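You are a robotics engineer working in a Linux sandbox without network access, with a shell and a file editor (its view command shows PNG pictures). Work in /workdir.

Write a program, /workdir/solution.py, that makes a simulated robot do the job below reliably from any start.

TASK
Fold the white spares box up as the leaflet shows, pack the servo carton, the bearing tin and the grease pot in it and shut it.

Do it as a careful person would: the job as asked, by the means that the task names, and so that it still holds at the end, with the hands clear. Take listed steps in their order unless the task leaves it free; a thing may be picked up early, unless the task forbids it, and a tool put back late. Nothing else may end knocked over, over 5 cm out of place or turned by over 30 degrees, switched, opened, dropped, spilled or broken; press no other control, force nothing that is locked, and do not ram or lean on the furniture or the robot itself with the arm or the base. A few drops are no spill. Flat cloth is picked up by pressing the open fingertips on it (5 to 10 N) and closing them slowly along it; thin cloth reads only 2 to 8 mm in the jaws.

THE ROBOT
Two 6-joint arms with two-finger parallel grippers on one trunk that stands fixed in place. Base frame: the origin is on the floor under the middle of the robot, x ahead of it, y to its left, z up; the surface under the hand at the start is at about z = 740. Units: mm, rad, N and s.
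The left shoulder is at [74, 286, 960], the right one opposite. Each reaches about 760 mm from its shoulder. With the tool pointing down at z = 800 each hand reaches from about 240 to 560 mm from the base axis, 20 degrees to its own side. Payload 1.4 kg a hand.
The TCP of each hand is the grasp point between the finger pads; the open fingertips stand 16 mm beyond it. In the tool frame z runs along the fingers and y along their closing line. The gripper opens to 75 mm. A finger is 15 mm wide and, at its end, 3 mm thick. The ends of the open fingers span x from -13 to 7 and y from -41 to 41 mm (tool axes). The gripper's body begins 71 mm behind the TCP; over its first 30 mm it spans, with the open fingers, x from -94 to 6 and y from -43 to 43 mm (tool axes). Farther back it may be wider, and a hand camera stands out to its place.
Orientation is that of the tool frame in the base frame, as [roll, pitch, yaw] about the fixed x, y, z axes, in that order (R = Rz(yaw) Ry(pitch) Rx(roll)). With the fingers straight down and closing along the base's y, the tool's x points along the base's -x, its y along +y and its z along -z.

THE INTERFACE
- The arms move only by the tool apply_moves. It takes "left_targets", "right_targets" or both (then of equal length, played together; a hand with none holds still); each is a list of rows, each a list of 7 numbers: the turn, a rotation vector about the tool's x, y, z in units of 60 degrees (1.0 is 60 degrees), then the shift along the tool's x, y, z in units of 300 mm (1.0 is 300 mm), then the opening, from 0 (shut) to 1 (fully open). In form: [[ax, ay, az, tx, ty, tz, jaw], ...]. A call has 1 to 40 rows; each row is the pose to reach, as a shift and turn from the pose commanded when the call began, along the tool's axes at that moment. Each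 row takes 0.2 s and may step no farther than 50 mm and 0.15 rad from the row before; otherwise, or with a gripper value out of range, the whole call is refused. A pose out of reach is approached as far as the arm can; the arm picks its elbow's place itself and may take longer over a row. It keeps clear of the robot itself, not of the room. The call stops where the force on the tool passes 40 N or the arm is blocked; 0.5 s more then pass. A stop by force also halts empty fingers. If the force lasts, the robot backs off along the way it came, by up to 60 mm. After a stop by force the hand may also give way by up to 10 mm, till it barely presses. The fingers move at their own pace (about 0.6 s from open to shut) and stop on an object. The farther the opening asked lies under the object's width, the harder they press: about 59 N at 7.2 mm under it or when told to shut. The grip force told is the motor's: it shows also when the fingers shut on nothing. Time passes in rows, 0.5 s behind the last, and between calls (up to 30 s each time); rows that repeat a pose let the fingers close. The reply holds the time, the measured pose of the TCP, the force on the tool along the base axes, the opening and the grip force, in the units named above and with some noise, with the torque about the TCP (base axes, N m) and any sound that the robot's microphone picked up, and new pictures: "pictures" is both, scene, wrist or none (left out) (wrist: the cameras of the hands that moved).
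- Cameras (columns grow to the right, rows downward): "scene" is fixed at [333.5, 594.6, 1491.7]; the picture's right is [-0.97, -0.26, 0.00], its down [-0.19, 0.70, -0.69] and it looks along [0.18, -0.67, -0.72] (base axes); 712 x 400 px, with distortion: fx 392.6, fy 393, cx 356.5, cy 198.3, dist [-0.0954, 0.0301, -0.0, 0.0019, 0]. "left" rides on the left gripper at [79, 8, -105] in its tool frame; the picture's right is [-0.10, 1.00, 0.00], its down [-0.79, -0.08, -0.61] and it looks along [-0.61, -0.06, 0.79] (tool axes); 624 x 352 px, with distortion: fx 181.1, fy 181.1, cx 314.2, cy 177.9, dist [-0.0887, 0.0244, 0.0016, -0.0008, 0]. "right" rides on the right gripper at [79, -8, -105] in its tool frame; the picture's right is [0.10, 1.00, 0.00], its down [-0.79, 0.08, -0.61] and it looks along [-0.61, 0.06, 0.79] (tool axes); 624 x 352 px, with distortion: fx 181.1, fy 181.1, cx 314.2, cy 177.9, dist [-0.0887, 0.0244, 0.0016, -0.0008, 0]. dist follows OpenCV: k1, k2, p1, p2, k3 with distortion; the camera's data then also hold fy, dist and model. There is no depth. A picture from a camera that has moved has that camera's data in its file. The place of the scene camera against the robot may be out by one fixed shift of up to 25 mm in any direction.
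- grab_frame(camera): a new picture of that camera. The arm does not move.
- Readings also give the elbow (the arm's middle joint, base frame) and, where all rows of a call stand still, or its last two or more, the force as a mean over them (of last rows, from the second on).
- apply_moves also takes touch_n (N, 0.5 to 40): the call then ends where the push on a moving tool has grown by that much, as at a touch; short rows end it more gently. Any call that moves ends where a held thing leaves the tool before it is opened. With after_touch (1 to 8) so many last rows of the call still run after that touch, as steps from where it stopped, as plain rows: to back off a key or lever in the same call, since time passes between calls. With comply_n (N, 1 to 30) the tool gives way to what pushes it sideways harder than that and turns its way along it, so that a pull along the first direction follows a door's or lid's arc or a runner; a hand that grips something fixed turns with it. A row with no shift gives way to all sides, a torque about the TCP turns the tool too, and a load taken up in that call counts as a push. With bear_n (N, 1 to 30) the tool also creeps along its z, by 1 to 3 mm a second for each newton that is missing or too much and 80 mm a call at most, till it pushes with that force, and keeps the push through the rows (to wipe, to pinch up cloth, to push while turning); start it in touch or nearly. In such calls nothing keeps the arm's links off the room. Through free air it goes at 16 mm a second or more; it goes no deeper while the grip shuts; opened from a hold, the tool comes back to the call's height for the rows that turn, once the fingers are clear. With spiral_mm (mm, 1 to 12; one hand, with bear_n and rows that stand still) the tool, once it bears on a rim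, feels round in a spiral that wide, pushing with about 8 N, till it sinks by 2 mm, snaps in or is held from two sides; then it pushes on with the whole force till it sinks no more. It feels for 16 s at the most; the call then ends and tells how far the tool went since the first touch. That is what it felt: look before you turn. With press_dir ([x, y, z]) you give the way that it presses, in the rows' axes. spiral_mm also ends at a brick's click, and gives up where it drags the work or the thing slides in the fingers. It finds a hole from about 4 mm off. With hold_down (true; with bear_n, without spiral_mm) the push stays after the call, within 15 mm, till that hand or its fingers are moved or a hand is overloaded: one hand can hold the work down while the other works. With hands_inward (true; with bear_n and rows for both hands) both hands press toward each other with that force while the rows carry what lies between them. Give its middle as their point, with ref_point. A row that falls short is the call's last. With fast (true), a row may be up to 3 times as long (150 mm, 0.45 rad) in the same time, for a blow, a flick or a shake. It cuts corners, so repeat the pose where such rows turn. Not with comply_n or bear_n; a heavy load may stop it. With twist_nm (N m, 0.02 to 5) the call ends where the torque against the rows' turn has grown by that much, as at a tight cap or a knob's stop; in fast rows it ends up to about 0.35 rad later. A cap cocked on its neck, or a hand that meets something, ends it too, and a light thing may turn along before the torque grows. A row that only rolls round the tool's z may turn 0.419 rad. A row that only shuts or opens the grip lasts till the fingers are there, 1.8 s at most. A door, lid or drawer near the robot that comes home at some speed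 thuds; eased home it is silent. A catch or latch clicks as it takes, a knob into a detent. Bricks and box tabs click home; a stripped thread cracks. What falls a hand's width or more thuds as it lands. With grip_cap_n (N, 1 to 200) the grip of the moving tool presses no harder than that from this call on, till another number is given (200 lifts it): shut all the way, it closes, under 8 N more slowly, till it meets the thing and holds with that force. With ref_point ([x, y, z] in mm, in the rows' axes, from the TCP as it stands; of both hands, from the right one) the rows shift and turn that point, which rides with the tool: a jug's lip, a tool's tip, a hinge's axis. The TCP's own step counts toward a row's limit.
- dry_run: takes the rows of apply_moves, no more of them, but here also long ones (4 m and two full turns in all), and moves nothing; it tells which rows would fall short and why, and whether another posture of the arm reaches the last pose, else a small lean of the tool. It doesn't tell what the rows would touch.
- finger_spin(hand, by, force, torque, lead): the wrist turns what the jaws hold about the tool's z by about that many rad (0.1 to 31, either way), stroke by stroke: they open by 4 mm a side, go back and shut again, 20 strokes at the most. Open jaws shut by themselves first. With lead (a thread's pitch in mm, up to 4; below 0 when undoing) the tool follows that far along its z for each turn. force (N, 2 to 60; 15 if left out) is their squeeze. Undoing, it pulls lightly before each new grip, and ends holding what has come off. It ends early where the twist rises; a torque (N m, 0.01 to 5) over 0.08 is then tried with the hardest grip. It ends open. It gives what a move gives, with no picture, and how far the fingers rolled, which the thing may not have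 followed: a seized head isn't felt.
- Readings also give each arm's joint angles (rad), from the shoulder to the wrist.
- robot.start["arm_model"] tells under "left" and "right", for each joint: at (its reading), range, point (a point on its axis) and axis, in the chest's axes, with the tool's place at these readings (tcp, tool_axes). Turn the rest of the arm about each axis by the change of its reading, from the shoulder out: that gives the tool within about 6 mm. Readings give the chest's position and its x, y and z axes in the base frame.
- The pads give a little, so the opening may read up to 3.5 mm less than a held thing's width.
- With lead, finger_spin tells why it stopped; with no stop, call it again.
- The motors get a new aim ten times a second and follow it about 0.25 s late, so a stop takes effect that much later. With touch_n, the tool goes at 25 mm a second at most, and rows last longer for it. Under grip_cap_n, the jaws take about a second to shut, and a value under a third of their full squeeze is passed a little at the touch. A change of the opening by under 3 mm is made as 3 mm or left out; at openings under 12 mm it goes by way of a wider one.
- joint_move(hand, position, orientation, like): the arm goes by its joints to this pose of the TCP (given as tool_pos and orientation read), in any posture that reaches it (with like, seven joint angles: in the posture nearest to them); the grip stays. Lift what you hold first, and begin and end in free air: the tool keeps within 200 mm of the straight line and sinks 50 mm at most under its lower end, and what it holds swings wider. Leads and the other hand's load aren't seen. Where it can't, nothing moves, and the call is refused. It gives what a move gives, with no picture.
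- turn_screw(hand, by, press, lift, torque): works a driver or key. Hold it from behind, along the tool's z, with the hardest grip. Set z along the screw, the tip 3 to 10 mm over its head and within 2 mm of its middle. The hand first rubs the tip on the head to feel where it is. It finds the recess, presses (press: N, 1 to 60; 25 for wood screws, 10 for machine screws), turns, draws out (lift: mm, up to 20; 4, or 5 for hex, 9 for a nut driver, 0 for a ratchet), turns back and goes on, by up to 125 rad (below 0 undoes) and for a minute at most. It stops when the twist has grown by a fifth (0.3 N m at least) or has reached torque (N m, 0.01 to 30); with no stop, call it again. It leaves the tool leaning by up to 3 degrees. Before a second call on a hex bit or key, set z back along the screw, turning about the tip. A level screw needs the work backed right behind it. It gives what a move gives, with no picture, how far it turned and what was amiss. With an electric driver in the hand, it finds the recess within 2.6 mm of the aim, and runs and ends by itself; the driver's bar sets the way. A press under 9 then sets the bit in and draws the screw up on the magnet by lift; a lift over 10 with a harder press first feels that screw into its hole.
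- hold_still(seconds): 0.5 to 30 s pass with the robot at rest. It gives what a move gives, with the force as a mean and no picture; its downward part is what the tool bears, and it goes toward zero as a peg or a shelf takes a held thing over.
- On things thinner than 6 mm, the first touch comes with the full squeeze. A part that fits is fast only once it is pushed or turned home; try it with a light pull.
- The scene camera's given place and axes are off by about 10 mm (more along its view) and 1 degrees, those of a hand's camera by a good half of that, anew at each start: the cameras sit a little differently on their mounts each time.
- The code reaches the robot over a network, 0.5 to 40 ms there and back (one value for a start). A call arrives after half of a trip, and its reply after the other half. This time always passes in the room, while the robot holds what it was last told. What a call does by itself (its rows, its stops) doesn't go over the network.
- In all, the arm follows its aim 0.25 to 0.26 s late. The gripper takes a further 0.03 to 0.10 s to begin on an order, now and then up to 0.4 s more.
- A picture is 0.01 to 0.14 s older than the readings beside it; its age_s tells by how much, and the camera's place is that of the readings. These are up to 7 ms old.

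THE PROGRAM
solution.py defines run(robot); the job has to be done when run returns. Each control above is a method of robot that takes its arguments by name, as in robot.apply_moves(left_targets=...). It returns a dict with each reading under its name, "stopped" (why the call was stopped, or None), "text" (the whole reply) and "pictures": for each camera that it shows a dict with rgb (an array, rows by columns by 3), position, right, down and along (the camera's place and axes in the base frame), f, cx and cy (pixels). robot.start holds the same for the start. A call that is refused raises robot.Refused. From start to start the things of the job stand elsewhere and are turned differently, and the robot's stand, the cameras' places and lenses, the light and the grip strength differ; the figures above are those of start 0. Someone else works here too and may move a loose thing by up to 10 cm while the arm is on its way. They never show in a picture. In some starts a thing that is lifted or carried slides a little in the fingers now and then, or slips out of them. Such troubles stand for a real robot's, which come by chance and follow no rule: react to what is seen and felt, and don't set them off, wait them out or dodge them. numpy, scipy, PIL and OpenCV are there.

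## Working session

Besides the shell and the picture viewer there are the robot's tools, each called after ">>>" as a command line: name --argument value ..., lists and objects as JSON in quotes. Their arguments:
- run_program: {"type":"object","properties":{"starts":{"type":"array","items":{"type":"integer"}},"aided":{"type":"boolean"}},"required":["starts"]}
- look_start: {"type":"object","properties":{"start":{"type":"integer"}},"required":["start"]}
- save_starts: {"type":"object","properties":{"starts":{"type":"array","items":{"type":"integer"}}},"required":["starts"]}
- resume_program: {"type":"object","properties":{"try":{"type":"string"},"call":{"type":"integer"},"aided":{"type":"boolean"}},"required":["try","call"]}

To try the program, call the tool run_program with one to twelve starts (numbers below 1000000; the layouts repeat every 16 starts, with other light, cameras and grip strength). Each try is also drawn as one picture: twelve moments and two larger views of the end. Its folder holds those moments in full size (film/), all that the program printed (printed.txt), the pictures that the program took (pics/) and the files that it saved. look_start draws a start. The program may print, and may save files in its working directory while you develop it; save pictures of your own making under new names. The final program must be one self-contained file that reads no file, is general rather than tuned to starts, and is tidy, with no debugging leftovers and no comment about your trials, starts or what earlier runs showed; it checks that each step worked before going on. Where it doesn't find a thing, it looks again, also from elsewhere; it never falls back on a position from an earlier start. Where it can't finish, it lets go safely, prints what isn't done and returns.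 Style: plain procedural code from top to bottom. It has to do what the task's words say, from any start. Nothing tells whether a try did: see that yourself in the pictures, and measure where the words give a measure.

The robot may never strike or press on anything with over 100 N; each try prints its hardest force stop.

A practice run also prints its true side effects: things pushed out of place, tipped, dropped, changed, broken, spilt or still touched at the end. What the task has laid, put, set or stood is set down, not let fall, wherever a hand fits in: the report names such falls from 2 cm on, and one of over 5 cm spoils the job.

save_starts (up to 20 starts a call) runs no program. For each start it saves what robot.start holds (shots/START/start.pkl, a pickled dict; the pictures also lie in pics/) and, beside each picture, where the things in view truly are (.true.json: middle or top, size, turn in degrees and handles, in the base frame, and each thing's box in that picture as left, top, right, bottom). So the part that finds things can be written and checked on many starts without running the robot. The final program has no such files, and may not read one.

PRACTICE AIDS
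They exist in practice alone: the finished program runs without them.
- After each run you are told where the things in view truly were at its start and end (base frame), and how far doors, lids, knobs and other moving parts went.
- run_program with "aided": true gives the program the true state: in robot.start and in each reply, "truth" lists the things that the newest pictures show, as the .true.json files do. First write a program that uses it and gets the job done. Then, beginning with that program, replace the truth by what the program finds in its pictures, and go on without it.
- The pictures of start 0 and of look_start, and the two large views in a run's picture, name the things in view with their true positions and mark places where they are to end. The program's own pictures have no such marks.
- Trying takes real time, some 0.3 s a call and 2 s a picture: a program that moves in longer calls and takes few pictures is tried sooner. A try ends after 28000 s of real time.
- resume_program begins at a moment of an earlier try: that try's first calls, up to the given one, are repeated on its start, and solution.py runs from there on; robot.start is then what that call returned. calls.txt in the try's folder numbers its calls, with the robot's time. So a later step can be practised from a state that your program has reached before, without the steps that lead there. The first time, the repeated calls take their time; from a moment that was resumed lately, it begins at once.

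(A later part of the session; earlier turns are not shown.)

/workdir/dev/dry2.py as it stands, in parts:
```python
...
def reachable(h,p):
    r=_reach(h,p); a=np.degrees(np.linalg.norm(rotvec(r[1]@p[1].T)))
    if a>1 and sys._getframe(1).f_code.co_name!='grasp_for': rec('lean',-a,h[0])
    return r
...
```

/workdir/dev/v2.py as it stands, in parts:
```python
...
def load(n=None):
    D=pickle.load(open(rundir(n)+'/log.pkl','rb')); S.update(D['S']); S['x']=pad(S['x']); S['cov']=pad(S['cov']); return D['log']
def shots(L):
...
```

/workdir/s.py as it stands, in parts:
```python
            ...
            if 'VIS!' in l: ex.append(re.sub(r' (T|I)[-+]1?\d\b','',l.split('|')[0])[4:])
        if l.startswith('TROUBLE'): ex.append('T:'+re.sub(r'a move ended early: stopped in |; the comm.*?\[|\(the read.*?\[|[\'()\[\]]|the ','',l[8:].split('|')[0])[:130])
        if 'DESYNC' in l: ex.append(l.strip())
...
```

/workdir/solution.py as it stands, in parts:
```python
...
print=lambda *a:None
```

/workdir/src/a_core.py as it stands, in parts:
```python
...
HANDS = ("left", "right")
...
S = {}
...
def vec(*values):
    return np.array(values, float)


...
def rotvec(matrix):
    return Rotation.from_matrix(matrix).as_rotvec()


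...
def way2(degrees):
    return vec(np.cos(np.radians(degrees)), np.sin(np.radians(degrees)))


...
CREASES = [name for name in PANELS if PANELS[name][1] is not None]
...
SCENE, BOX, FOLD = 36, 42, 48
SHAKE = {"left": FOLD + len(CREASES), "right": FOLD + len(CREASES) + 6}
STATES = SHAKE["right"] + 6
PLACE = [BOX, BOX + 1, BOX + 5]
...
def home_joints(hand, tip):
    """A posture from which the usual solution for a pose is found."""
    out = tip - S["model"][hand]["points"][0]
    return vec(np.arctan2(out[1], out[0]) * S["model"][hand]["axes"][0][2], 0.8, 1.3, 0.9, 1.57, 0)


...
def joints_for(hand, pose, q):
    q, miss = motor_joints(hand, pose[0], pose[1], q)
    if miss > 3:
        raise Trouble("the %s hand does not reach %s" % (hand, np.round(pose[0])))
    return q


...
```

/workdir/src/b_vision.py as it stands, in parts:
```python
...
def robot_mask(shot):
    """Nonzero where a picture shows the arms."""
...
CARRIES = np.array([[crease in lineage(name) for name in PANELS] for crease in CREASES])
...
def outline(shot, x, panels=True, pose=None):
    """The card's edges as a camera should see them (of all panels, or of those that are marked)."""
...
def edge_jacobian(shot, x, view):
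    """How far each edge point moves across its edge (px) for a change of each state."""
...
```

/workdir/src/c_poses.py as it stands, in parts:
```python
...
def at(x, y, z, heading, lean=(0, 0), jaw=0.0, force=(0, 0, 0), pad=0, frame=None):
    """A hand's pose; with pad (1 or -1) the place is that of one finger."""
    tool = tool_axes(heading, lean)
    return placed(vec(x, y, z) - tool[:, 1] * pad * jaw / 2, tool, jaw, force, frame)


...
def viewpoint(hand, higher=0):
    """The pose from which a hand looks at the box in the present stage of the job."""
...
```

```bash
cd /workdir && cat dev/dry2.py
```

```text
# offline clearance check on src: dry2.py mirror x0 'code'
import sys,pickle,collections,glob
import numpy as np
np.set_printoptions(precision=1,suppress=True,linewidth=170)
import os
def _sub(s):
    for p in filter(None,os.environ.get('SUB','').split(';;')): s=s.replace(*p.split('=>'))
    return s
for f in sorted(glob.glob('/workdir/src/[a-y]_*.py')): exec(compile(_sub(''.join(l if not l.rstrip().endswith('#D') else l[:len(l)-len(l.lstrip())]+'pass\n' for l in open(f))),f.split('/')[-1],'exec'))
st=pickle.load(open('/workdir/shots/8/start.pkl','rb'))
class R: start=st; Refused=KeyError
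begin(R)
nop=lambda *a,**k:None
note=say=tsay=checkpoint=resync=spotted=mishap=gauge=nop
ints=lambda v:''
class DD(dict):
    def __missing__(s,k): return np.zeros(3)
S['reply']=DD(); S['robot'].hold_still=nop
def opening(h):
    f=sys._getframe(1).f_code.co_name
    if f=='carry_part': return PARTS[sys._getframe(1).f_locals['name']][1]
    return {'close_front':9,'crease_top':3,'nip':sys._getframe(1).f_locals.get('length',0)+18,'pinch_front':9,'grasp':3}.get(f,S['jaw'][h])
def read_joints(h,r=None): return S['aim'][h]
def hand_pose(h): return aimed_pose(h)[:2]
def snap(c): return None
def find_part(s,n): return (S['parts'][n],1)
def measure(s): return True
def observe(): travel({h:[viewpoint(h)] for h in HANDS})
NM=['tip','finger','fback','body','cyl','cam','stick','j5','wrist','fore']; RAD=np.array([4,12,14,18,31,17,7,49,53,40.])
def spheres(h,q,jaw):
    tip,Rm,ax,P=forward(h,q); out=[]
    T=lambda *v:tip+Rm@vec(*v)
    for s in(-1,1):
        out+=[(0,T(0,s*(jaw/2+1),-4)),(1,T(-10,s*(jaw/2+2),-35)),(2,T(-8,s*(jaw/2+8),-70)),(2,T(-45,s*(jaw/2+8),-68)),(2,T(-80,s*(jaw/2+8),-80))]
        out+=[(3,T(x,s*25,-105)) for x in(-12,-44,-76)]
    out+=[(4,T(-44,0,-z)) for z in(125,155,185)]
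    out+=[(5,T(86,8*SIDE[h],-131))]+[(6,T(-44+130*f,8*SIDE[h]*f,-165+34*f)) for f in(.4,.6,.8)]
    out+=[(7,P[4]),(8,P[3]),(8,(P[3]+P[4])/2)]
    e=P[2]; u=unit(P[3]-e); n=np.cross(u,ax[2])
    out+=[(9,P[3]+(e-P[3])*f+n*60*f*.8) for f in(.15,.3,.45,.6)]
    return np.array([k for k,_ in out]),np.array([p for _,p in out])
def beam(h,q,jaw):
    k,p=spheres(h,q,jaw); d=np.hypot(np.maximum(p[:,0]-157,0),np.maximum(p[:,2]-875,0))-RAD[k]; d[(k==9)|(k<4)]=999
    tip,Rm=forward(h,q)[:2]; c=tip+corners((-94,6),(-65,65),(-80,-100))@Rm.T; e=np.maximum(c[:,0]-157,c[:,2]-875).min()
    return (e,h[0]+'box') if e<d.min() else (d.min(),h[0]+NM[k[d.argmin()]])
def plate(frames,name,p):
    o,A=frames[name]; l=(p-o)@A; ol=PANELS[name][3].astype(np.float32)
    d=np.array([max(0,-cv2.pointPolygonTest(ol,(float(a),float(b)),True)) for a,b in l[:,:2]])
    return np.hypot(d,l[:,2])-1.5
REP=collections.OrderedDict(); ROWS=collections.Counter(); XS=[None]
def rec(k,v,w):
    d=REP.setdefault(S.get('tag'),{})
    if k not in d or v<d[k][0]:
        f=sys._getframe(2); ch=[]
        while f and f.f_code.co_name!='<module>':
            if f.f_code.co_name not in('play','move','travel','go','step'): ch.append('%s:%d'%(f.f_code.co_name,f.f_lineno))
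            f=f.f_back
        d[k]=(v,w+('@'+'<'.join(ch[:2]) if k!='far' and v<(45 if k=='arms' else 15) else ''))
_reach=reachable
def reachable(h,p):
    r=_reach(h,p); a=np.degrees(np.linalg.norm(rotvec(r[1]@p[1].T)))
    if a>1 and sys._getframe(1).f_code.co_name!='grasp_for': rec('lean',-a,h[0])
    return r
PAN=True
def play(tracks,**o):
    fr=panel_frames(XS[0] if XS[0] is not None else S['x']); n=max(map(len,tracks.values())); ROWS[S.get('tag')]+=n+2.5
    free=sys._getframe(1).f_code.co_name=='travel'
    for i in range(n):
        for h,t in tracks.items():
            def led(q,f): return forward(h,q+wind_up(h,q,f)*1.07)[:2]
            a,b=led(S['aim'][h],S['push'][h]),led(t[i][0],t[i][2])
            rec('row',50-np.linalg.norm(b[0]-b[1][:,2]*16-a[0]+a[1][:,2]*16),h[0]+'mm'); rec('row',(.15-np.linalg.norm(rotvec(a[1].T@b[1])))*333,h[0]+'rad')
            S['aim'][h],S['jaw'][h],S['push'][h]=t[i]
        sp={h:spheres(h,S['aim'][h],S['jaw'][h]) for h in HANDS}
        (k,p),(k2,p2)=sp['left'],sp['right']; d=np.linalg.norm(p[:,None]-p2,axis=2)-RAD[k][:,None]-RAD[k2]
        a,b=np.unravel_index(d.argmin(),d.shape); rec('arms',d.min(),NM[k[a]]+'/'+NM[k2[b]])
        def led(h):
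            q=S['aim'][h]; return q+wind_up(h,q,S['push'][h])*1.07
        (k,p),(k2,p2)=[spheres(h,led(h),S['jaw'][h]) for h in HANDS]; d=np.linalg.norm(p[:,None]-p2,axis=2)-RAD[k][:,None]-RAD[k2]
        a,b=np.unravel_index(d.argmin(),d.shape); rec('arms',d.min(),'C:'+NM[k[a]]+'/'+NM[k2[b]]+'#%d/%d'%(i,n))
        if os.environ.get('V') and d.min()<45: print(S['tag'],sys._getframe(2).f_lineno,i,n,round(d.min()),NM[k[a]],NM[k2[b]],(p[a]-plan_frame()[0])@plan_frame()[1],(p2[b]-plan_frame()[0])@plan_frame()[1])
        for h,kk,pp in (('left',k,p),('right',k2,p2)):
            q=led(h); lo,hi=S['model'][h]['range'].T; m=np.minimum(q-lo,hi-q)+.05; rec('joint',100*m.min(),'C:%s%d'%(h[0],m.argmin()+1))
            a,b=beam(h,q,S['jaw'][h]); rec('beam',a,'C:'+b)
        for h in tracks:
            k,p=sp[h]; q=S['aim'][h]; lo,hi=S['model'][h]['range'].T; m=np.minimum(q-lo,hi-q); rec('joint',100*m.min(),'%s%d'%(h[0],m.argmin()+1))
            rec('beam',*beam(h,q,S['jaw'][h]))
            d=p[:,0]+1.15*RAD[k]-.57*(p[:,2]-740); rec('far',-d.max(),h[0]+NM[k[d.argmax()]])
            d=(p[:,2]-740-RAD[k]); d[k==0]=99; rec('table',d.min(),h[0]+NM[k[d.argmin()]])
            for name in PANELS:
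                if (free or PAN) and (abs(fr[name][1][2,2])<.999 or fr[name][0][2]>745):
                    d=plate(fr,name,p)-RAD[k]
                    if d.min()<(12 if free else 0) and (free or k[d.argmin()]>1): rec(h[0]+('~' if free else ':')+name,d.min(),NM[k[d.argmin()]])
def report():
    for t,d in REP.items(): print('%-11s %3.0fs'%(t,ROWS[t]*.2),' '.join('%s=%d(%s)'%(k,v,w) for k,(v,w) in d.items() if v<{'arms':int(os.environ.get('ARMS',42)),'joint':8,'beam':30,'table':5,'row':2,'far':15-far}.get(k,99)))
def setf(**k):
    for n,v in k.items():
        for c in CREASES:
            if c.rstrip('+-')==n.replace('_',' '): expect(c,v,1)
def step(tag,f,*a,after={},**k):
    if ONLY and not any(tag.startswith(o) for o in ONLY):
        after=dict({'roll':dict(front=90,top=80,inner=99),'flatten':dict(back=4),'flapnip':dict(flap=19)}.get(tag,{}),**after)
        if tag=='raise2' or tag=='raise1': S['stage']='open'
        if tag=='flatten': S['stage']='lid'
        if tag=='turn': S['stage']='turned'; S['x'][PLACE]=S['shut place']
        if tag=='slide': S['x'][PLACE]=S['lid place']
        for n,v in after.items(): (setf(**{n:v}) if n not in CREASES else expect(n,v,1))
        for h in HANDS: p=_reach(h,viewpoint(h)); S['aim'][h]=joints_for(h,p,home_joints(h,p[0]))
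        return
    S['tag']=tag; XS[0]=S['x'].copy()
    try: f(*a)
    except Trouble as e:
        import traceback; print(tag,'TROUBLE',e,[(f.name,f.lineno) for f in traceback.extract_tb(e.__traceback__)][1:])
    for n,v in after.items(): (setf(**{n:v}) if n not in CREASES else expect(n,v,1))
    XS[0]=None; S['tag']=tag+'/obs'
    try: observe()
    except Trouble as e: print(tag,'obs TROUBLE',e)
def chain():
    for side in(1,-1):
        n=panel('side',side); step('nip%d'%side,fold_side,side,after={n:19}); step('side%d'%side,fold_side,side,after={n:84}); S['x'][PLACE]=S['body place']
    step('fnip',lift_front_edge,after={'top':5,'inner':17})
    step('ears1',fold_ears,1,after={'back_ear':72}); step('ears-1',fold_ears,-1,after={'front_ear':72})
    step('front',raise_front,after={'front':42,'top':9,'inner':20,'front_ear':85,'side':88})
    step('fcrease',crease_top,after={'front':50,'top':35,'inner':24})
    step('right1',right_side,1); step('right-1',right_side,-1)
    step('roll',roll_front,after={'side':89,'front_ear':90}); step('pears',press_ears,after={'back_ear':93})
    S['stage']='lid'
    step('slide',slide_box,S['lid place'],0); step('raise1',raise_lid,100,after={'back':48,'lid':0}); step('flatten',flatten_lid)
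    step('flapnip',fold_flap); step('flap',fold_flap,after={'flap':98}); step('raise2',raise_lid,120,after={'back':50,'lid':10})
    step('turn',turn_box); step('turn2',turn_box); step('pack',pack); step('tuck',tuck_wings,after=dict(back=44,lid=26,wing=50)); step('tuck2',tuck_wings,after=dict(back=90,lid=60,wing=88)); step('push',push_lid)
if __name__=='__main__':
    S['mirror']=m=int(sys.argv[1]); far=float(sys.argv[2]); near=float(sys.argv[3]); ONLY=sys.argv[4:]
    S['hands'],S['stage']=HANDS[::m],'body'
    depth = np.clip(near + 100, 385, 400)
    S["blank place"] = table_place(min(depth, far - 178), 30, 20)
    S["body place"] = table_place(min(float(os.environ.get('BX',396)), far - float(os.environ.get('BF',143))), 30, float(os.environ.get('BY',20)))
    S["lid place"] = table_place(min(depth, far - 140), -60, 0)
    S["shut place"] = table_place(min(420, far - 105), 0, -90)
    if os.environ.get('CAL'):
        D=pickle.load(open(glob.glob('/workdir/runs/0'+os.environ['CAL'])[0]+'/log.pkl','rb')); S['model']=D['S']['model']; S['x'][:36]=D['S']['x'][:36]
        if os.environ.get('AT'):
            S['body place']=[e['x'][PLACE] for e in D['log'] if e['tag']=='fold up side wall -1'][0]; print(S['body place']*(1,1,57.3))
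    S['x'][PLACE]=S['blank place']
    S['parts']={'grease pot':vec(400,-340,0),'bearing tin':vec(480,-370,0),'servo carton':vec(520,-290,.4)}
    for h in HANDS: p=viewpoint(h); S['aim'][h]=joints_for(h,p,home_joints(h,p[0]))
    chain(); report()
```

```bash
cd /workdir/dev && cat > vp.py <<'EOF'
# viewpoint search for the turned stage
exec(open('v2.py').read().split("if __name__")[0])
L=load('66_start15'); SS=shots(L); base={'left':SS[81],'right':SS[82]}
S['x']=SS[81]['x1'].copy(); S['x'][PLACE]=vec(float(sys.argv[1]),0,-np.pi/2)
ST=[(42,8,0),(44,26,50),(88,58,86),(90,88,88)]
def mk(poses):
    J={}
    for h,p in poses.items():
        r=reachable(h,p); J[h]=joints_for(h,r,home_joints(h,p[0]))
    out=[]
    for h in HANDS:
        s=dict(base[h],joints=J,jaws={k:poses[k][2] for k in HANDS}); s['level']=np.zeros((352,624)); s['robot']=robot_mask(s); out.append(s)
    return out
def score(sh):
    o=[]; tot=0
    for B,l,W in ST:
        x=S['x'].copy()
        for n,v in (('back',B),('lid',l),('wing-',W),('wing+',W)): x[FOLD+CREASES.index(n)]=np.radians(v)
        free=PLACE+[FOLD+CREASES.index(n) for n in('back','lid','flap','wing-','wing+')]+list(range(SHAKE['left'],STATES))
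        H=np.diag(1/np.square([20,20,.2]+[.4]*5+[.8,.8,.8,.004,.004,.004]*2)); n=0
        for s in sh:
            v=outline(s,x); J=edge_jacobian(s,x,v)[:,free]; w=v['weights']*np.where(v['falls'],1,.5)/9; H=H+J.T@(w[:,None]*J); n+=CARRIES[CREASES.index('lid')][v['panels']].sum()
        sd=np.degrees(np.sqrt(np.diag(np.linalg.inv(H))))[3:8]; o.append('%d:'%n+','.join('%.1f'%a for a in sd)); tot+=np.log(sd[:2]).sum()+.5*np.log(sd[3:]).sum()*(B<90)
    return tot,' '.join(o)
print(score(mk({h:viewpoint(h) for h in HANDS})))
R=[]
for X in (150,190):
  for Y in (-60,-10,40,90):
    for Z in (140,180):
      for hd in (0,25,50):
        for ln in (0,15,30):
          for jaw in (0,75):
            try:
                P={'left':at(-X,Y,Z,hd,ln*way2(hd),jaw),'right':at(X,Y,Z,180-hd,ln*way2(180-hd),jaw)}
                R.append((*score(mk(P)),X,Y,Z,hd,ln,jaw))
            except Trouble: pass
R.sort()
for r in R[:22]: print('%.1f'%r[0],r[1],r[2:])
EOF
time python3 vp.py 385
```

```text
(np.float64(13.370117319902237), '77:5.1,7.5,6.5,9.2,14.1 213:3.4,5.1,4.5,2.8,2.6 501:1.5,2.0,2.0,3.7,3.7 399:1.4,2.0,6.6,4.2,22.0')
4.5 232:2.0,3.0,1.8,3.8,4.1 280:1.7,2.4,2.7,1.8,1.7 536:0.6,0.9,0.9,2.6,2.8 440:0.6,0.6,3.5,2.2,2.6 (150, 90, 140, 50, 30, 75)
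5.4 152:2.1,3.1,3.2,4.9,4.9 321:1.9,3.0,2.3,2.4,2.1 536:0.6,0.9,0.9,2.6,2.8 440:0.6,0.6,3.5,2.2,2.6 (150, 90, 140, 50, 30, 0)
6.1 193:2.4,3.7,2.0,4.8,5.1 316:1.8,2.6,2.8,1.9,1.8 534:0.7,1.1,1.0,2.4,2.6 423:0.7,0.8,3.8,2.3,18.1 (150, 90, 180, 50, 30, 75)
6.1 188:2.1,3.1,2.4,4.0,4.2 223:1.9,2.8,6.9,2.2,2.1 537:0.7,1.1,1.1,3.7,3.9 444:0.7,0.8,5.8,2.9,3.1 (190, 90, 140, 50, 30, 75)
6.3 188:2.4,3.6,2.3,4.8,4.9 385:1.9,3.0,2.7,2.1,2.0 534:0.7,1.1,1.0,2.4,2.6 423:0.7,0.8,3.8,2.3,18.1 (150, 90, 180, 50, 30, 0)
6.4 129:2.6,3.9,2.2,5.0,5.2 188:1.9,2.7,3.1,1.9,1.8 534:0.7,1.1,1.0,2.5,2.6 418:0.9,0.8,22.3,2.5,19.0 (150, 90, 140, 50, 15, 75)
6.7 162:2.2,3.4,2.6,5.4,5.2 372:1.9,2.9,2.3,2.4,2.3 537:0.7,1.1,1.1,3.7,3.9 444:0.7,0.8,5.8,2.9,3.1 (190, 90, 140, 50, 30, 0)
7.1 164:2.4,3.6,2.5,4.9,5.1 263:2.0,2.9,4.8,2.3,2.2 536:0.8,1.2,1.2,3.3,3.4 441:0.8,0.9,5.0,2.8,3.2 (190, 90, 180, 50, 30, 75)
7.2 198:2.5,3.7,2.2,5.4,5.5 425:2.0,2.9,2.6,2.3,2.2 536:0.8,1.2,1.2,3.3,3.4 441:0.8,0.9,5.0,2.8,3.2 (190, 90, 180, 50, 30, 0)
7.2 237:2.0,2.9,1.8,4.1,4.1 428:1.6,2.4,2.2,2.1,2.0 405:1.0,1.3,2.0,3.3,3.6 393:1.2,1.2,22.5,3.0,3.4 (150, 90, 140, 25, 30, 75)
7.7 276:1.8,2.4,1.5,2.7,2.7 484:1.5,2.2,2.1,1.9,1.9 347:1.4,1.8,3.0,4.2,4.6 378:1.6,1.6,22.7,3.9,4.3 (150, 40, 140, 0, 30, 0)
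7.8 124:1.9,2.7,3.5,3.4,3.5 127:2.0,3.1,22.9,3.2,3.1 476:1.0,1.3,2.0,3.3,3.6 438:1.2,1.2,22.5,3.0,3.4 (150, 90, 140, 25, 30, 0)
7.8 105:2.5,3.6,3.6,4.8,4.9 127:2.4,3.4,22.9,2.4,2.5 536:0.8,1.2,1.2,3.2,3.4 437:1.0,1.0,7.1,3.0,3.4 (190, 90, 140, 50, 15, 75)
7.8 92:2.5,4.1,22.9,7.5,7.3 174:2.3,3.7,4.4,3.3,2.4 534:0.7,1.1,1.0,2.5,2.6 418:0.9,0.8,22.3,2.5,19.0 (150, 90, 140, 50, 15, 0)
7.8 320:1.8,2.4,1.7,2.5,2.5 320:1.5,2.2,3.6,2.4,2.3 363:1.5,1.7,3.6,3.8,4.1 371:1.8,1.7,22.6,4.0,4.5 (150, 90, 140, 0, 30, 0)
7.9 336:1.9,2.5,1.4,2.6,2.6 399:1.6,2.2,1.8,1.6,1.5 461:1.4,1.9,2.4,5.4,6.0 398:1.5,1.7,9.5,3.8,4.2 (150, -60, 140, 0, 30, 75)
7.9 222:2.9,4.4,2.5,5.9,6.4 276:2.1,2.8,3.2,2.0,2.0 534:0.9,1.3,1.2,2.6,2.7 416:1.0,1.0,22.6,2.8,19.3 (150, 90, 180, 50, 15, 75)
8.0 336:1.9,2.5,1.4,2.6,2.6 482:1.6,2.2,1.7,1.6,1.5 342:1.5,2.0,3.8,5.3,6.0 364:1.5,1.8,9.5,3.8,4.2 (150, -60, 140, 0, 30, 0)
8.1 290:2.3,3.2,2.0,4.8,4.8 437:1.8,2.5,2.6,2.1,2.1 462:1.1,1.5,2.1,3.1,3.3 432:1.3,1.3,22.6,3.0,3.3 (150, 90, 180, 25, 30, 75)
8.1 336:1.8,2.4,1.4,2.7,2.6 479:1.6,2.2,1.8,1.8,1.7 284:1.5,2.2,2.7,5.2,5.8 371:1.5,1.6,12.7,3.9,4.3 (150, -10, 140, 0, 30, 0)
8.1 268:1.9,2.6,1.5,2.9,2.9 209:1.7,2.4,2.6,1.8,1.8 474:1.4,1.8,2.4,4.7,5.2 405:1.5,1.6,12.7,3.8,4.2 (150, -10, 140, 0, 30, 75)
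8.1 178:2.3,3.1,2.6,3.9,4.1 212:2.0,2.8,12.6,2.3,2.2 477:1.1,1.5,2.1,3.1,3.3 434:1.3,1.3,22.6,3.0,3.3 (150, 90, 180, 25, 30, 0)
real	0m32.419s
user	0m31.865s
sys	0m0.600s
```

```bash
cd /workdir/dev && python3 - <<'EOF'
import sys
sys.argv=['x','385']
exec(open('vp.py').read().split("R=[]")[0])
for a,b in [((160,40,140,0,30,0),)*2,((160,40,140,20,30,0),)*2,((160,60,140,35,30,0),)*2,((160,60,140,35,30,75),)*2,((160,60,145,45,30,0),(160,20,140,0,30,0)),((160,60,145,45,35,0),(160,20,140,0,35,0)),((160,50,145,45,35,75),(160,20,140,0,35,0)),((160,50,135,30,40,0),)*2,((160,50,135,15,40,0),)*2]:
    P={'left':at(-a[0],a[1],a[2],a[3],a[4]*way2(a[3]),a[5]),'right':at(b[0],b[1],b[2],180-b[3],b[4]*way2(180-b[3]),b[5])}
    t,o=score(mk(P)); print('%.1f'%t,o,a,b,[round(np.degrees(np.linalg.norm(rotvec(reachable(h,p)[1]@p[1].T)))) for h,p in P.items()])
EOF
```

```text
(np.float64(13.370117319902237), '77:5.1,7.5,6.5,9.2,14.1 213:3.4,5.1,4.5,2.8,2.6 501:1.5,2.0,2.0,3.7,3.7 399:1.4,2.0,6.6,4.2,22.0')
8.2 274:1.9,2.5,1.6,2.7,2.8 489:1.6,2.2,2.2,2.1,2.0 339:1.5,1.9,3.1,4.6,5.0 376:1.7,1.7,22.7,4.2,4.6 (160, 40, 140, 0, 30, 0) (160, 40, 140, 0, 30, 0) [0, 0]
9.1 237:2.3,3.2,2.0,3.7,3.7 186:2.1,3.0,3.8,2.3,2.2 474:1.3,1.7,2.2,4.7,5.1 412:1.4,1.5,11.3,3.8,4.1 (160, 40, 140, 20, 30, 0) (160, 40, 140, 20, 30, 0) [0, 0]
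8.4 129:2.2,3.2,4.4,4.1,4.3 158:2.2,3.3,22.9,2.4,3.4 537:1.0,1.4,1.7,4.0,4.3 444:1.1,1.2,8.8,3.2,3.4 (160, 60, 140, 35, 30, 0) (160, 60, 140, 35, 30, 0) [0, 0]
8.2 268:2.5,3.7,2.0,4.7,4.7 414:1.9,2.8,2.3,2.1,2.1 478:1.0,1.4,1.7,4.0,4.3 403:1.1,1.2,8.8,3.2,3.4 (160, 60, 140, 35, 30, 75) (160, 60, 140, 35, 30, 75) [0, 0]
7.7 221:2.0,2.8,2.1,3.8,3.0 316:1.9,2.8,2.6,3.7,2.1 435:1.1,1.5,1.7,3.7,5.2 412:1.0,1.2,9.0,2.9,4.5 (160, 60, 145, 45, 30, 0) (160, 20, 140, 0, 30, 0) [0, 0]
7.2 232:1.9,2.6,2.2,3.6,2.8 330:1.8,2.7,2.6,2.8,2.1 454:1.0,1.5,1.7,3.9,5.5 424:1.0,1.1,8.0,2.9,4.5 (160, 60, 145, 45, 35, 0) (160, 20, 140, 0, 35, 0) [0, 0]
7.3 303:2.0,2.7,1.8,4.1,2.8 407:1.7,2.5,2.1,2.0,2.1 454:1.1,1.5,1.8,4.1,5.5 424:1.0,1.2,8.5,3.0,4.6 (160, 50, 145, 45, 35, 75) (160, 20, 140, 0, 35, 0) [0, 0]
7.9 186:2.0,2.8,2.7,3.5,3.6 196:1.9,2.8,7.9,2.4,2.3 529:1.1,1.5,1.9,5.2,5.8 446:1.1,1.2,9.8,3.5,3.7 (160, 50, 135, 30, 40, 0) (160, 50, 135, 30, 40, 0) [0, 0]
7.8 302:1.8,2.4,2.0,2.9,2.8 258:1.7,2.4,3.0,2.2,2.2 468:1.3,1.6,2.5,5.1,5.7 434:1.4,1.4,15.1,4.0,4.2 (160, 50, 135, 15, 40, 0) (160, 50, 135, 15, 40, 0) [0, 0]
```

```bash
cd /workdir && for s in 2 3 4 9 13; do echo "=== $s"; sed -n '/CK pack the parts/,$p' runs/066_start$s/out.txt | grep -v "^TROUBLE the fingers did not get a w\|^!! \|rivals" | sed "s/\[('shut.*\] |/|/; s/a move ended early: //" | cut -c1-130 ; done
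```

```text
=== 2
CK pack the parts 626
  hooked | box=421,-11,-92,0 lid=22
  pinched j0.0 -3,-3,1 | B=36 lid=27
OBS t997 650/1106 err 2,-1,1 T-5 lid+4 B-15 W++10 VIS! | 
  hooked | box=421,-11,-91,0 lid=10
  pinched j0.0 -1,-11,-4 | box=421,-10,-91,0
OBS t1031 620/1085 err 2,-1,0 W-+12 lid+15 B-14 W++26 VIS! | 
  hooked | box=420,-10,-91,0
  pinched j0.0 -1,-9,-4 | 
OBS t1066 614/1087 err 3,-1,0 lid+17 B-12 W+-6 VIS! | box=419,-10,-91,0
  hooked | 
  pinched j0.0 0,-10,-3 | 
OBS t1101 632/1079 err 3,-1,0 W-+15 lid+14 B-14 W++23 VIS! | 
  hooked | box=420,-10,-91,0
  pinched j0.0 -1,-12,-4 | B=42
OBS t1136 587/1165 err 3,0,1 lid+4 B-4 W++81 VIS! | box=419,-10,-91,0
  hooked | box=420,-9,-90,0
  pinched j0.0 -1,-10,-5 | 
OBS t1170 602/1160 err 3,0,1 lid+5 B-5 W++82 VIS! | box=419,-9,-90,0
  hooked | B=40 box=418,-8,-90,0
  pinched j0.0 -2,-10,-5 | 
OBS t1204 591/1078 err 2,0,1 lid+20 B-13 W+-6 VIS! | 
  hooked | lid=19 W-=2
  pinched j2.3 -3,-6,-3 | box=417,-7,-89,0 lid=17
  pinched j2.3 0,-1,-3 | B=89 box=417,-8,-89,0 lid=19
  twisted | box=410,-14,-86,0 flap=135 W+=92 W-=84
  91,26 0,-4,2 j2.3 2,4,3 j2.3 | box=408,-13,-87,0 lid=26 W-=86
  94,34 0,-1,4 j2.3 1,5,3 j2.3 | box=407,-12,-88,0 flap=137 lid=39 W+=90
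  95,41 0,0,4 j2.3 1,5,3 j2.3 | lid=49
  95,48 0,0,4 j2.3 1,4,1 j2.3 | box=407,-12,-89,0 lid=58 W-=88
  94,55 1,3,9 j2.3 0,5,6 j2.3 | box=410,-12,-90,0 flap=132 S+=90 S-=90 W-=90
  92,62 2,2,10 j2.3 1,3,5 j2.3 | box=411,-13,-89,0 lid=66
  off | box=417,-12,-91,0 flap=99 W+=88 W-=87
OBS t1259 707/1283 err 2,-1,1 BE-+9 B-5 BE++9 | BE+=89 BE-=89
EXC Trouble('could not shut the lid') [('job', 2075), ('pack_and_shut', 1997), ('persist', 1106)]
at exc | B=84
END wall 2516 cpu 104 clock 1266 B=83 BE+=89 BE-=89 flap=99 F=89 FE+=89 FE-=89 I=97 lid=65 S+=89 S-=89 T=81 W+=87 W-=87
=== 3
CK pack the parts 649
  hooked | box=431,6,-89,0 lid=18 T=83
  pinched j2.3 -2,-5,-1 | 
  pinched j2.3 0,1,-2 | B=90 box=432,8,-90,0
  twisted | box=422,-3,-83,0 flap=88 W+=88 W-=73
  91,26 -6,11,9 j3.4 4,-1,9 j3.4 | box=421,-2,-83,0 lid=25
  94,34 -5,12,11 j3.8 4,2,10 j3.4 | box=420,-1,-84,1 lid=42 W-=75
  95,41 -8,11,15 j3.8 1,5,16 j3.4 | box=418,-1,-85,1 flap=90 lid=51 W-=79
  95,48 -6,15,24 j2.7 -5,15,27 j2.7 | box=416,-1,-87,0 flap=94 S-=92 W+=92 W-=86
  94,55 -4,19,35 j2.7 -6,19,39 j2.7 | W+=95
  92,62 -1,20,45 j2.3 -7,21,49 j3.0 | box=417,-1,-87,0 flap=98 W+=97 W-=88
  off | B=42 box=418,2,-87,0 lid=53 S-=89 W+=55 W-=50
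OBS t1085 834/1316 err 1,-2,0 T-5 W--3 | flap=100 lid=24
  nipped j2.7 | 
  pinched j2.3 0,1,1 | lid=37
  pinched j2.3 4,0,-3 | B=70 box=417,1,-88,0 W-=46
  twisted | box=415,1,-87,0 flap=108 W+=87 W-=85
  91,34 -3,2,1 j2.3 3,1,0 j2.3 | box=414,1,-87,0 lid=43
  94,34 -3,2,2 j2.3 3,1,1 j2.3 | 
  95,41 -4,1,3 j2.3 3,1,2 j2.3 | lid=50
  95,48 -4,0,2 j2.3 2,1,2 j2.3 | flap=110 lid=58 W-=87
  94,55 -4,0,3 j2.3 1,1,2 j2.3 | box=415,2,-87,0 lid=64
  92,62 -3,-1,3 j2.3 1,0,3 j2.3 | box=416,2,-87,0 lid=68
TROUBLE row 6 (row 6: the arm would meet the robot's body; short by 11.0 mm and 0.0 rad) | box=420,5,-88,0 flap=99
OBS t1148 885/1225 err 0,-3,0 T-5 B+15 BE-+11 BE++8 VIS! | BE+=89 BE-=89 box=444,12,-85,0
  150 -5,-6,-11 | B=85 box=444,11,-85,0 lid=71
  157 -5,-6,-11 | lid=75
  165 -5,-7,-12 | lid=82
  172 -6,-7,-7 | lid=86
  178 -6,-7,2 | 
  pressed 0,-45,48 | lid=93
OBS t1178 745/1233 err 0,-1,0 B+7 | 
CK shut the lid 738
DONE | 
END wall 2416 cpu 83 clock 1181 B=84 BE+=90 BE-=90 flap=99 F=89 FE+=89 FE-=89 I=97 lid=92 S+=89 S-=89 T=82 W+=87 W-=87
=== 4
CK pack the parts 586
  hooked | box=418,-2,-91,0
  pinched j0.0 -1,-10,-4 | 
OBS t989 625/1086 err -1,0,0 lid+21 T-3 B-13 W+-12 VIS! | 
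  hooked | box=416,-2,-91,0 lid=18
  pinched j2.2 -1,-3,0 | 
  pinched j2.2 1,-2,-2 | B=89
  twisted | box=413,-5,-89,0 flap=105 lid=14 W+=83 W-=78
  91,26 -4,3,8 j3.3 5,6,4 j3.3 | lid=21
  94,34 -5,3,10 j3.3 5,6,6 j3.3 | box=412,-5,-89,0 lid=32 W-=80
  95,41 -5,3,11 j3.3 5,5,7 j3.3 | box=412,-5,-90,0 lid=40
  95,48 0,10,23 j2.2 0,12,18 j2.2 | S-=92 W+=91 W-=88
  94,55 0,15,35 j2.6 -2,17,29 j2.2 | box=413,-5,-90,0 flap=101 W+=95
  92,62 3,13,29 j2.2 -4,15,22 j2.2 | flap=105 lid=58 W-=93
  off | box=416,-6,-90,0 flap=101 S-=89 W+=86 W-=87
OBS t1047 724/1271 err 1,-1,0 B-6 | 
  150 0,-4,-8 | B=83 box=416,-7,-90,0 lid=65
  157 0,-3,-9 | lid=72
  165 0,-4,-9 | box=416,-6,-90,0 lid=80 W+=88
  172 -1,-3,-5 | lid=85
  178 -1,-3,4 | box=416,-7,-90,0
  pressed 1,-43,50 | box=416,-6,-90,0 lid=92
OBS t1077 632/1157 err -1,1,0 lid-4 B+11 | 
CK shut the lid 655
DONE | 
END wall 2045 cpu 99 clock 1080 B=82 BE+=100 BE-=99 flap=101 F=89 FE+=89 FE-=89 I=96 lid=92 S+=90 S-=90 T=82 W+=88 W-=88
=== 9
CK pack the parts 608
  hooked | box=420,-4,-92,0 lid=16
  pinched j2.0 -2,-7,-4 | 
  pinched j2.3 -1,-3,-4 | B=89 box=422,-5,-91,0 lid=18
  twisted | B=84 box=413,3,-96,0 flap=87 lid=13 W+=73 W-=84
  91,31 -6,12,11 j4.6 3,3,8 j3.8 | box=412,3,-96,1 lid=22
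  94,34 -6,12,13 j4.6 4,4,9 j4.1 | box=411,2,-96,1 lid=27
  95,41 -6,10,15 j4.6 3,3,11 j3.8 | box=410,1,-95,2 lid=36
  95,48 -8,12,18 j5.2 1,6,16 j3.2 | box=411,0,-95,1 flap=89 lid=44 S+=90 W+=78 W-=81
  94,55 0,15,27 j2.6 -4,14,27 j2.3 | box=410,-2,-94,0 flap=99 S+=92 W+=85 W-=92
  92,62 2,17,37 j2.3 -4,16,37 j2.6 | box=411,-2,-94,0 W+=87 W-=96
  off | B=41 box=412,-3,-94,0 S+=90 W+=48 W-=52
OBS t1049 655/1186 err 2,2,0 T-3 lid-19 W--30 W+-5 VIS! | 
  nipped j0.0 | box=411,-3,-94,0 flap=97 lid=19
  pinched j0.0 0,-11,-4 | 
OBS t1086 726/1229 err 2,1,0 lid+5 | 
  nipped j2.9 | box=410,-3,-94,0 lid=24
  pinched j2.3 -4,-7,-8 | lid=26
  pinched j2.3 2,-1,-1 | B=79 BE+=98 box=409,-3,-93,0 lid=29 W+=45 W-=50
  twisted | box=409,-1,-94,1 flap=129 W+=89 W-=88
  91,33 -1,-8,-8 j2.3 -1,-1,1 j2.0 | box=406,-1,-94,0 lid=32
  94,34 -2,-8,-9 j2.3 -2,-1,1 j2.0 | box=403,-1,-93,0 lid=35
  95,41 -2,-8,-8 j2.3 -2,-1,2 j2.0 | box=402,-1,-93,0 lid=43
  95,48 -3,-7,-9 j2.3 -2,-1,1 j2.0 | box=402,0,-93,0 lid=50
  94,55 -3,-7,-9 j2.3 -2,-2,1 j2.0 | lid=57
  92,62 -3,-6,-8 j2.3 -3,-2,1 j2.0 | box=403,0,-93,0 lid=64
TROUBLE row 4 (row 4: the arm would meet the robot's body; short by 9.0 mm and 0.0 rad) | box=405,-1,-94,0 flap=97 lid=58 W+=87
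OBS t1150 775/1204 err 1,1,0 W--5 B+9 | box=439,-6,-100,0
  150 -1,-5,-10 | B=87 lid=64
  157 -1,-2,-8 | lid=70
  165 -1,2,3 | 
  172 -2,6,15 | flap=92 lid=76
  178 -4,8,26 | box=440,-5,-100,0
  pressed 1,-35,86 | I=93 T=87
OBS t1185 824/1267 err 1,1,0 T-5 I+5 W--5 flap+7 BE-+9 BE++9 | BE+=89 BE-=89
  165 0,4,2 | 
  172 0,6,15 | box=441,-5,-100,0
  178 0,7,26 | 
  pressed 2,-35,86 | flap=90 I=91
OBS t1210 817/1270 err 0,1,0 T-7 I+6 W--5 flap+7 BE-+9 BE++9 | 
  165 1,4,2 | 
  172 1,6,15 | 
  178 1,7,26 | 
  pressed 1,-35,85 | box=441,-5,-101,0 T=89
OBS t1235 813/1271 err 1,2,1 T-8 I+7 W--5 flap+7 BE-+9 BE++9 | box=440,-5,-101,0
  165 1,4,2 | 
  172 1,6,15 | 
  178 1,7,26 | 
  pressed 1,-35,86 | 
OBS t1260 841/1269 err 1,2,1 T-8 I+8 W--4 flap+7 BE-+9 BE++9 | 
  165 1,4,2 | 
  172 0,6,15 | box=441,-5,-101,0
  178 0,8,26 | 
  pressed 0,-35,86 | I=89
OBS t1290 819/1265 err 1,2,1 T-9 I+8 W--4 flap+7 BE-+9 BE++9 | 
EXC Trouble('could not shut the lid') [('job', 2075), ('pack_and_shut', 1997), ('persist', 1106)]
at exc | 
END wall 2627 cpu 93 clock 1294 B=85 BE+=89 BE-=89 flap=90 F=89 FE+=89 FE-=89 I=89 lid=77 S+=89 S-=89 T=90 W+=87 W-=87
=== 13
CK pack the parts 606
  hooked | box=417,-6,-92,0
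  pinched j0.0 -3,-11,-4 | 
OBS t1010 596/1079 err 0,0,0 lid+15 W++3 B-11 VIS! | 
  hooked | T=82
  pinched j0.0 -2,-9,-4 | box=417,-5,-92,0
OBS t1046 590/1078 err 0,-1,0 lid+15 W++5 B-12 VIS! | 
  hooked | 
  pinched j0.0 -3,-10,-4 | 
OBS t1081 596/1079 err 0,-1,0 lid+7 W++15 B-12 W-+21 VIS! | 
  hooked | box=416,-5,-92,0
  pinched j0.0 -2,-11,-3 | 
OBS t1116 604/1089 err 0,-1,0 lid+16 W+-11 B-12 W--5 VIS! | 
  hooked | box=416,-5,-93,0
  pinched j0.0 -3,-10,-3 | 
OBS t1152 594/1084 err 0,-1,0 lid+14 W+-5 B-11 VIS! | box=415,-5,-93,0
  hooked | box=416,-5,-93,0 lid=19
  pinched j2.3 -3,-3,-1 | lid=17
  pinched j2.3 -1,0,-3 | B=90 box=416,-6,-92,0
  twisted | box=409,-1,-96,0 flap=98 W+=76 W-=85
  91,26 -6,9,9 j3.8 3,1,7 j3.8 | box=408,-2,-96,0
  94,34 -6,8,11 j3.8 3,2,8 j3.8 | box=407,-2,-95,0 lid=30 W+=78
  95,41 -5,8,13 j3.8 3,3,9 j4.2 | box=407,-3,-95,1 lid=41
  95,48 -3,12,20 j2.7 -3,9,18 j2.7 | box=407,-4,-95,0 flap=103 lid=43 S+=92 W+=87 W-=90
  94,55 -1,17,31 j2.7 -2,14,29 j2.7 | box=408,-4,-95,0 flap=101 W-=94
  92,62 1,19,42 j2.7 -4,16,38 j3.0 | W+=89 W-=97
  off | box=410,-7,-94,0 lid=54 S+=89 W+=85 W-=85
OBS t1208 788/1267 err 1,0,0 B-5 | 
  150 -1,4,23 | B=83 box=413,-7,-94,0 lid=59
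  157 -3,-2,6 | box=425,-6,-94,0 lid=71 W+=87 W-=87
  165 -3,-8,-4 | box=426,-6,-95,0 lid=81
  172 -5,-11,-11 | lid=88
  178 -4,-12,-3 | 
  pressed -2,-45,55 | box=430,-6,-95,0 lid=90
OBS t1241 889/1221 err -2,1,0 B+8 BE++5 BE-+5 | BE+=94 BE-=94
CK shut the lid 759
DONE | 
END wall 2414 cpu 101 clock 1244 B=82 BE+=93 BE-=94 flap=101 F=89 FE+=89 FE-=89 I=97 lid=89 S+=89 S-=89 T=81 W+=87 W-=87
```

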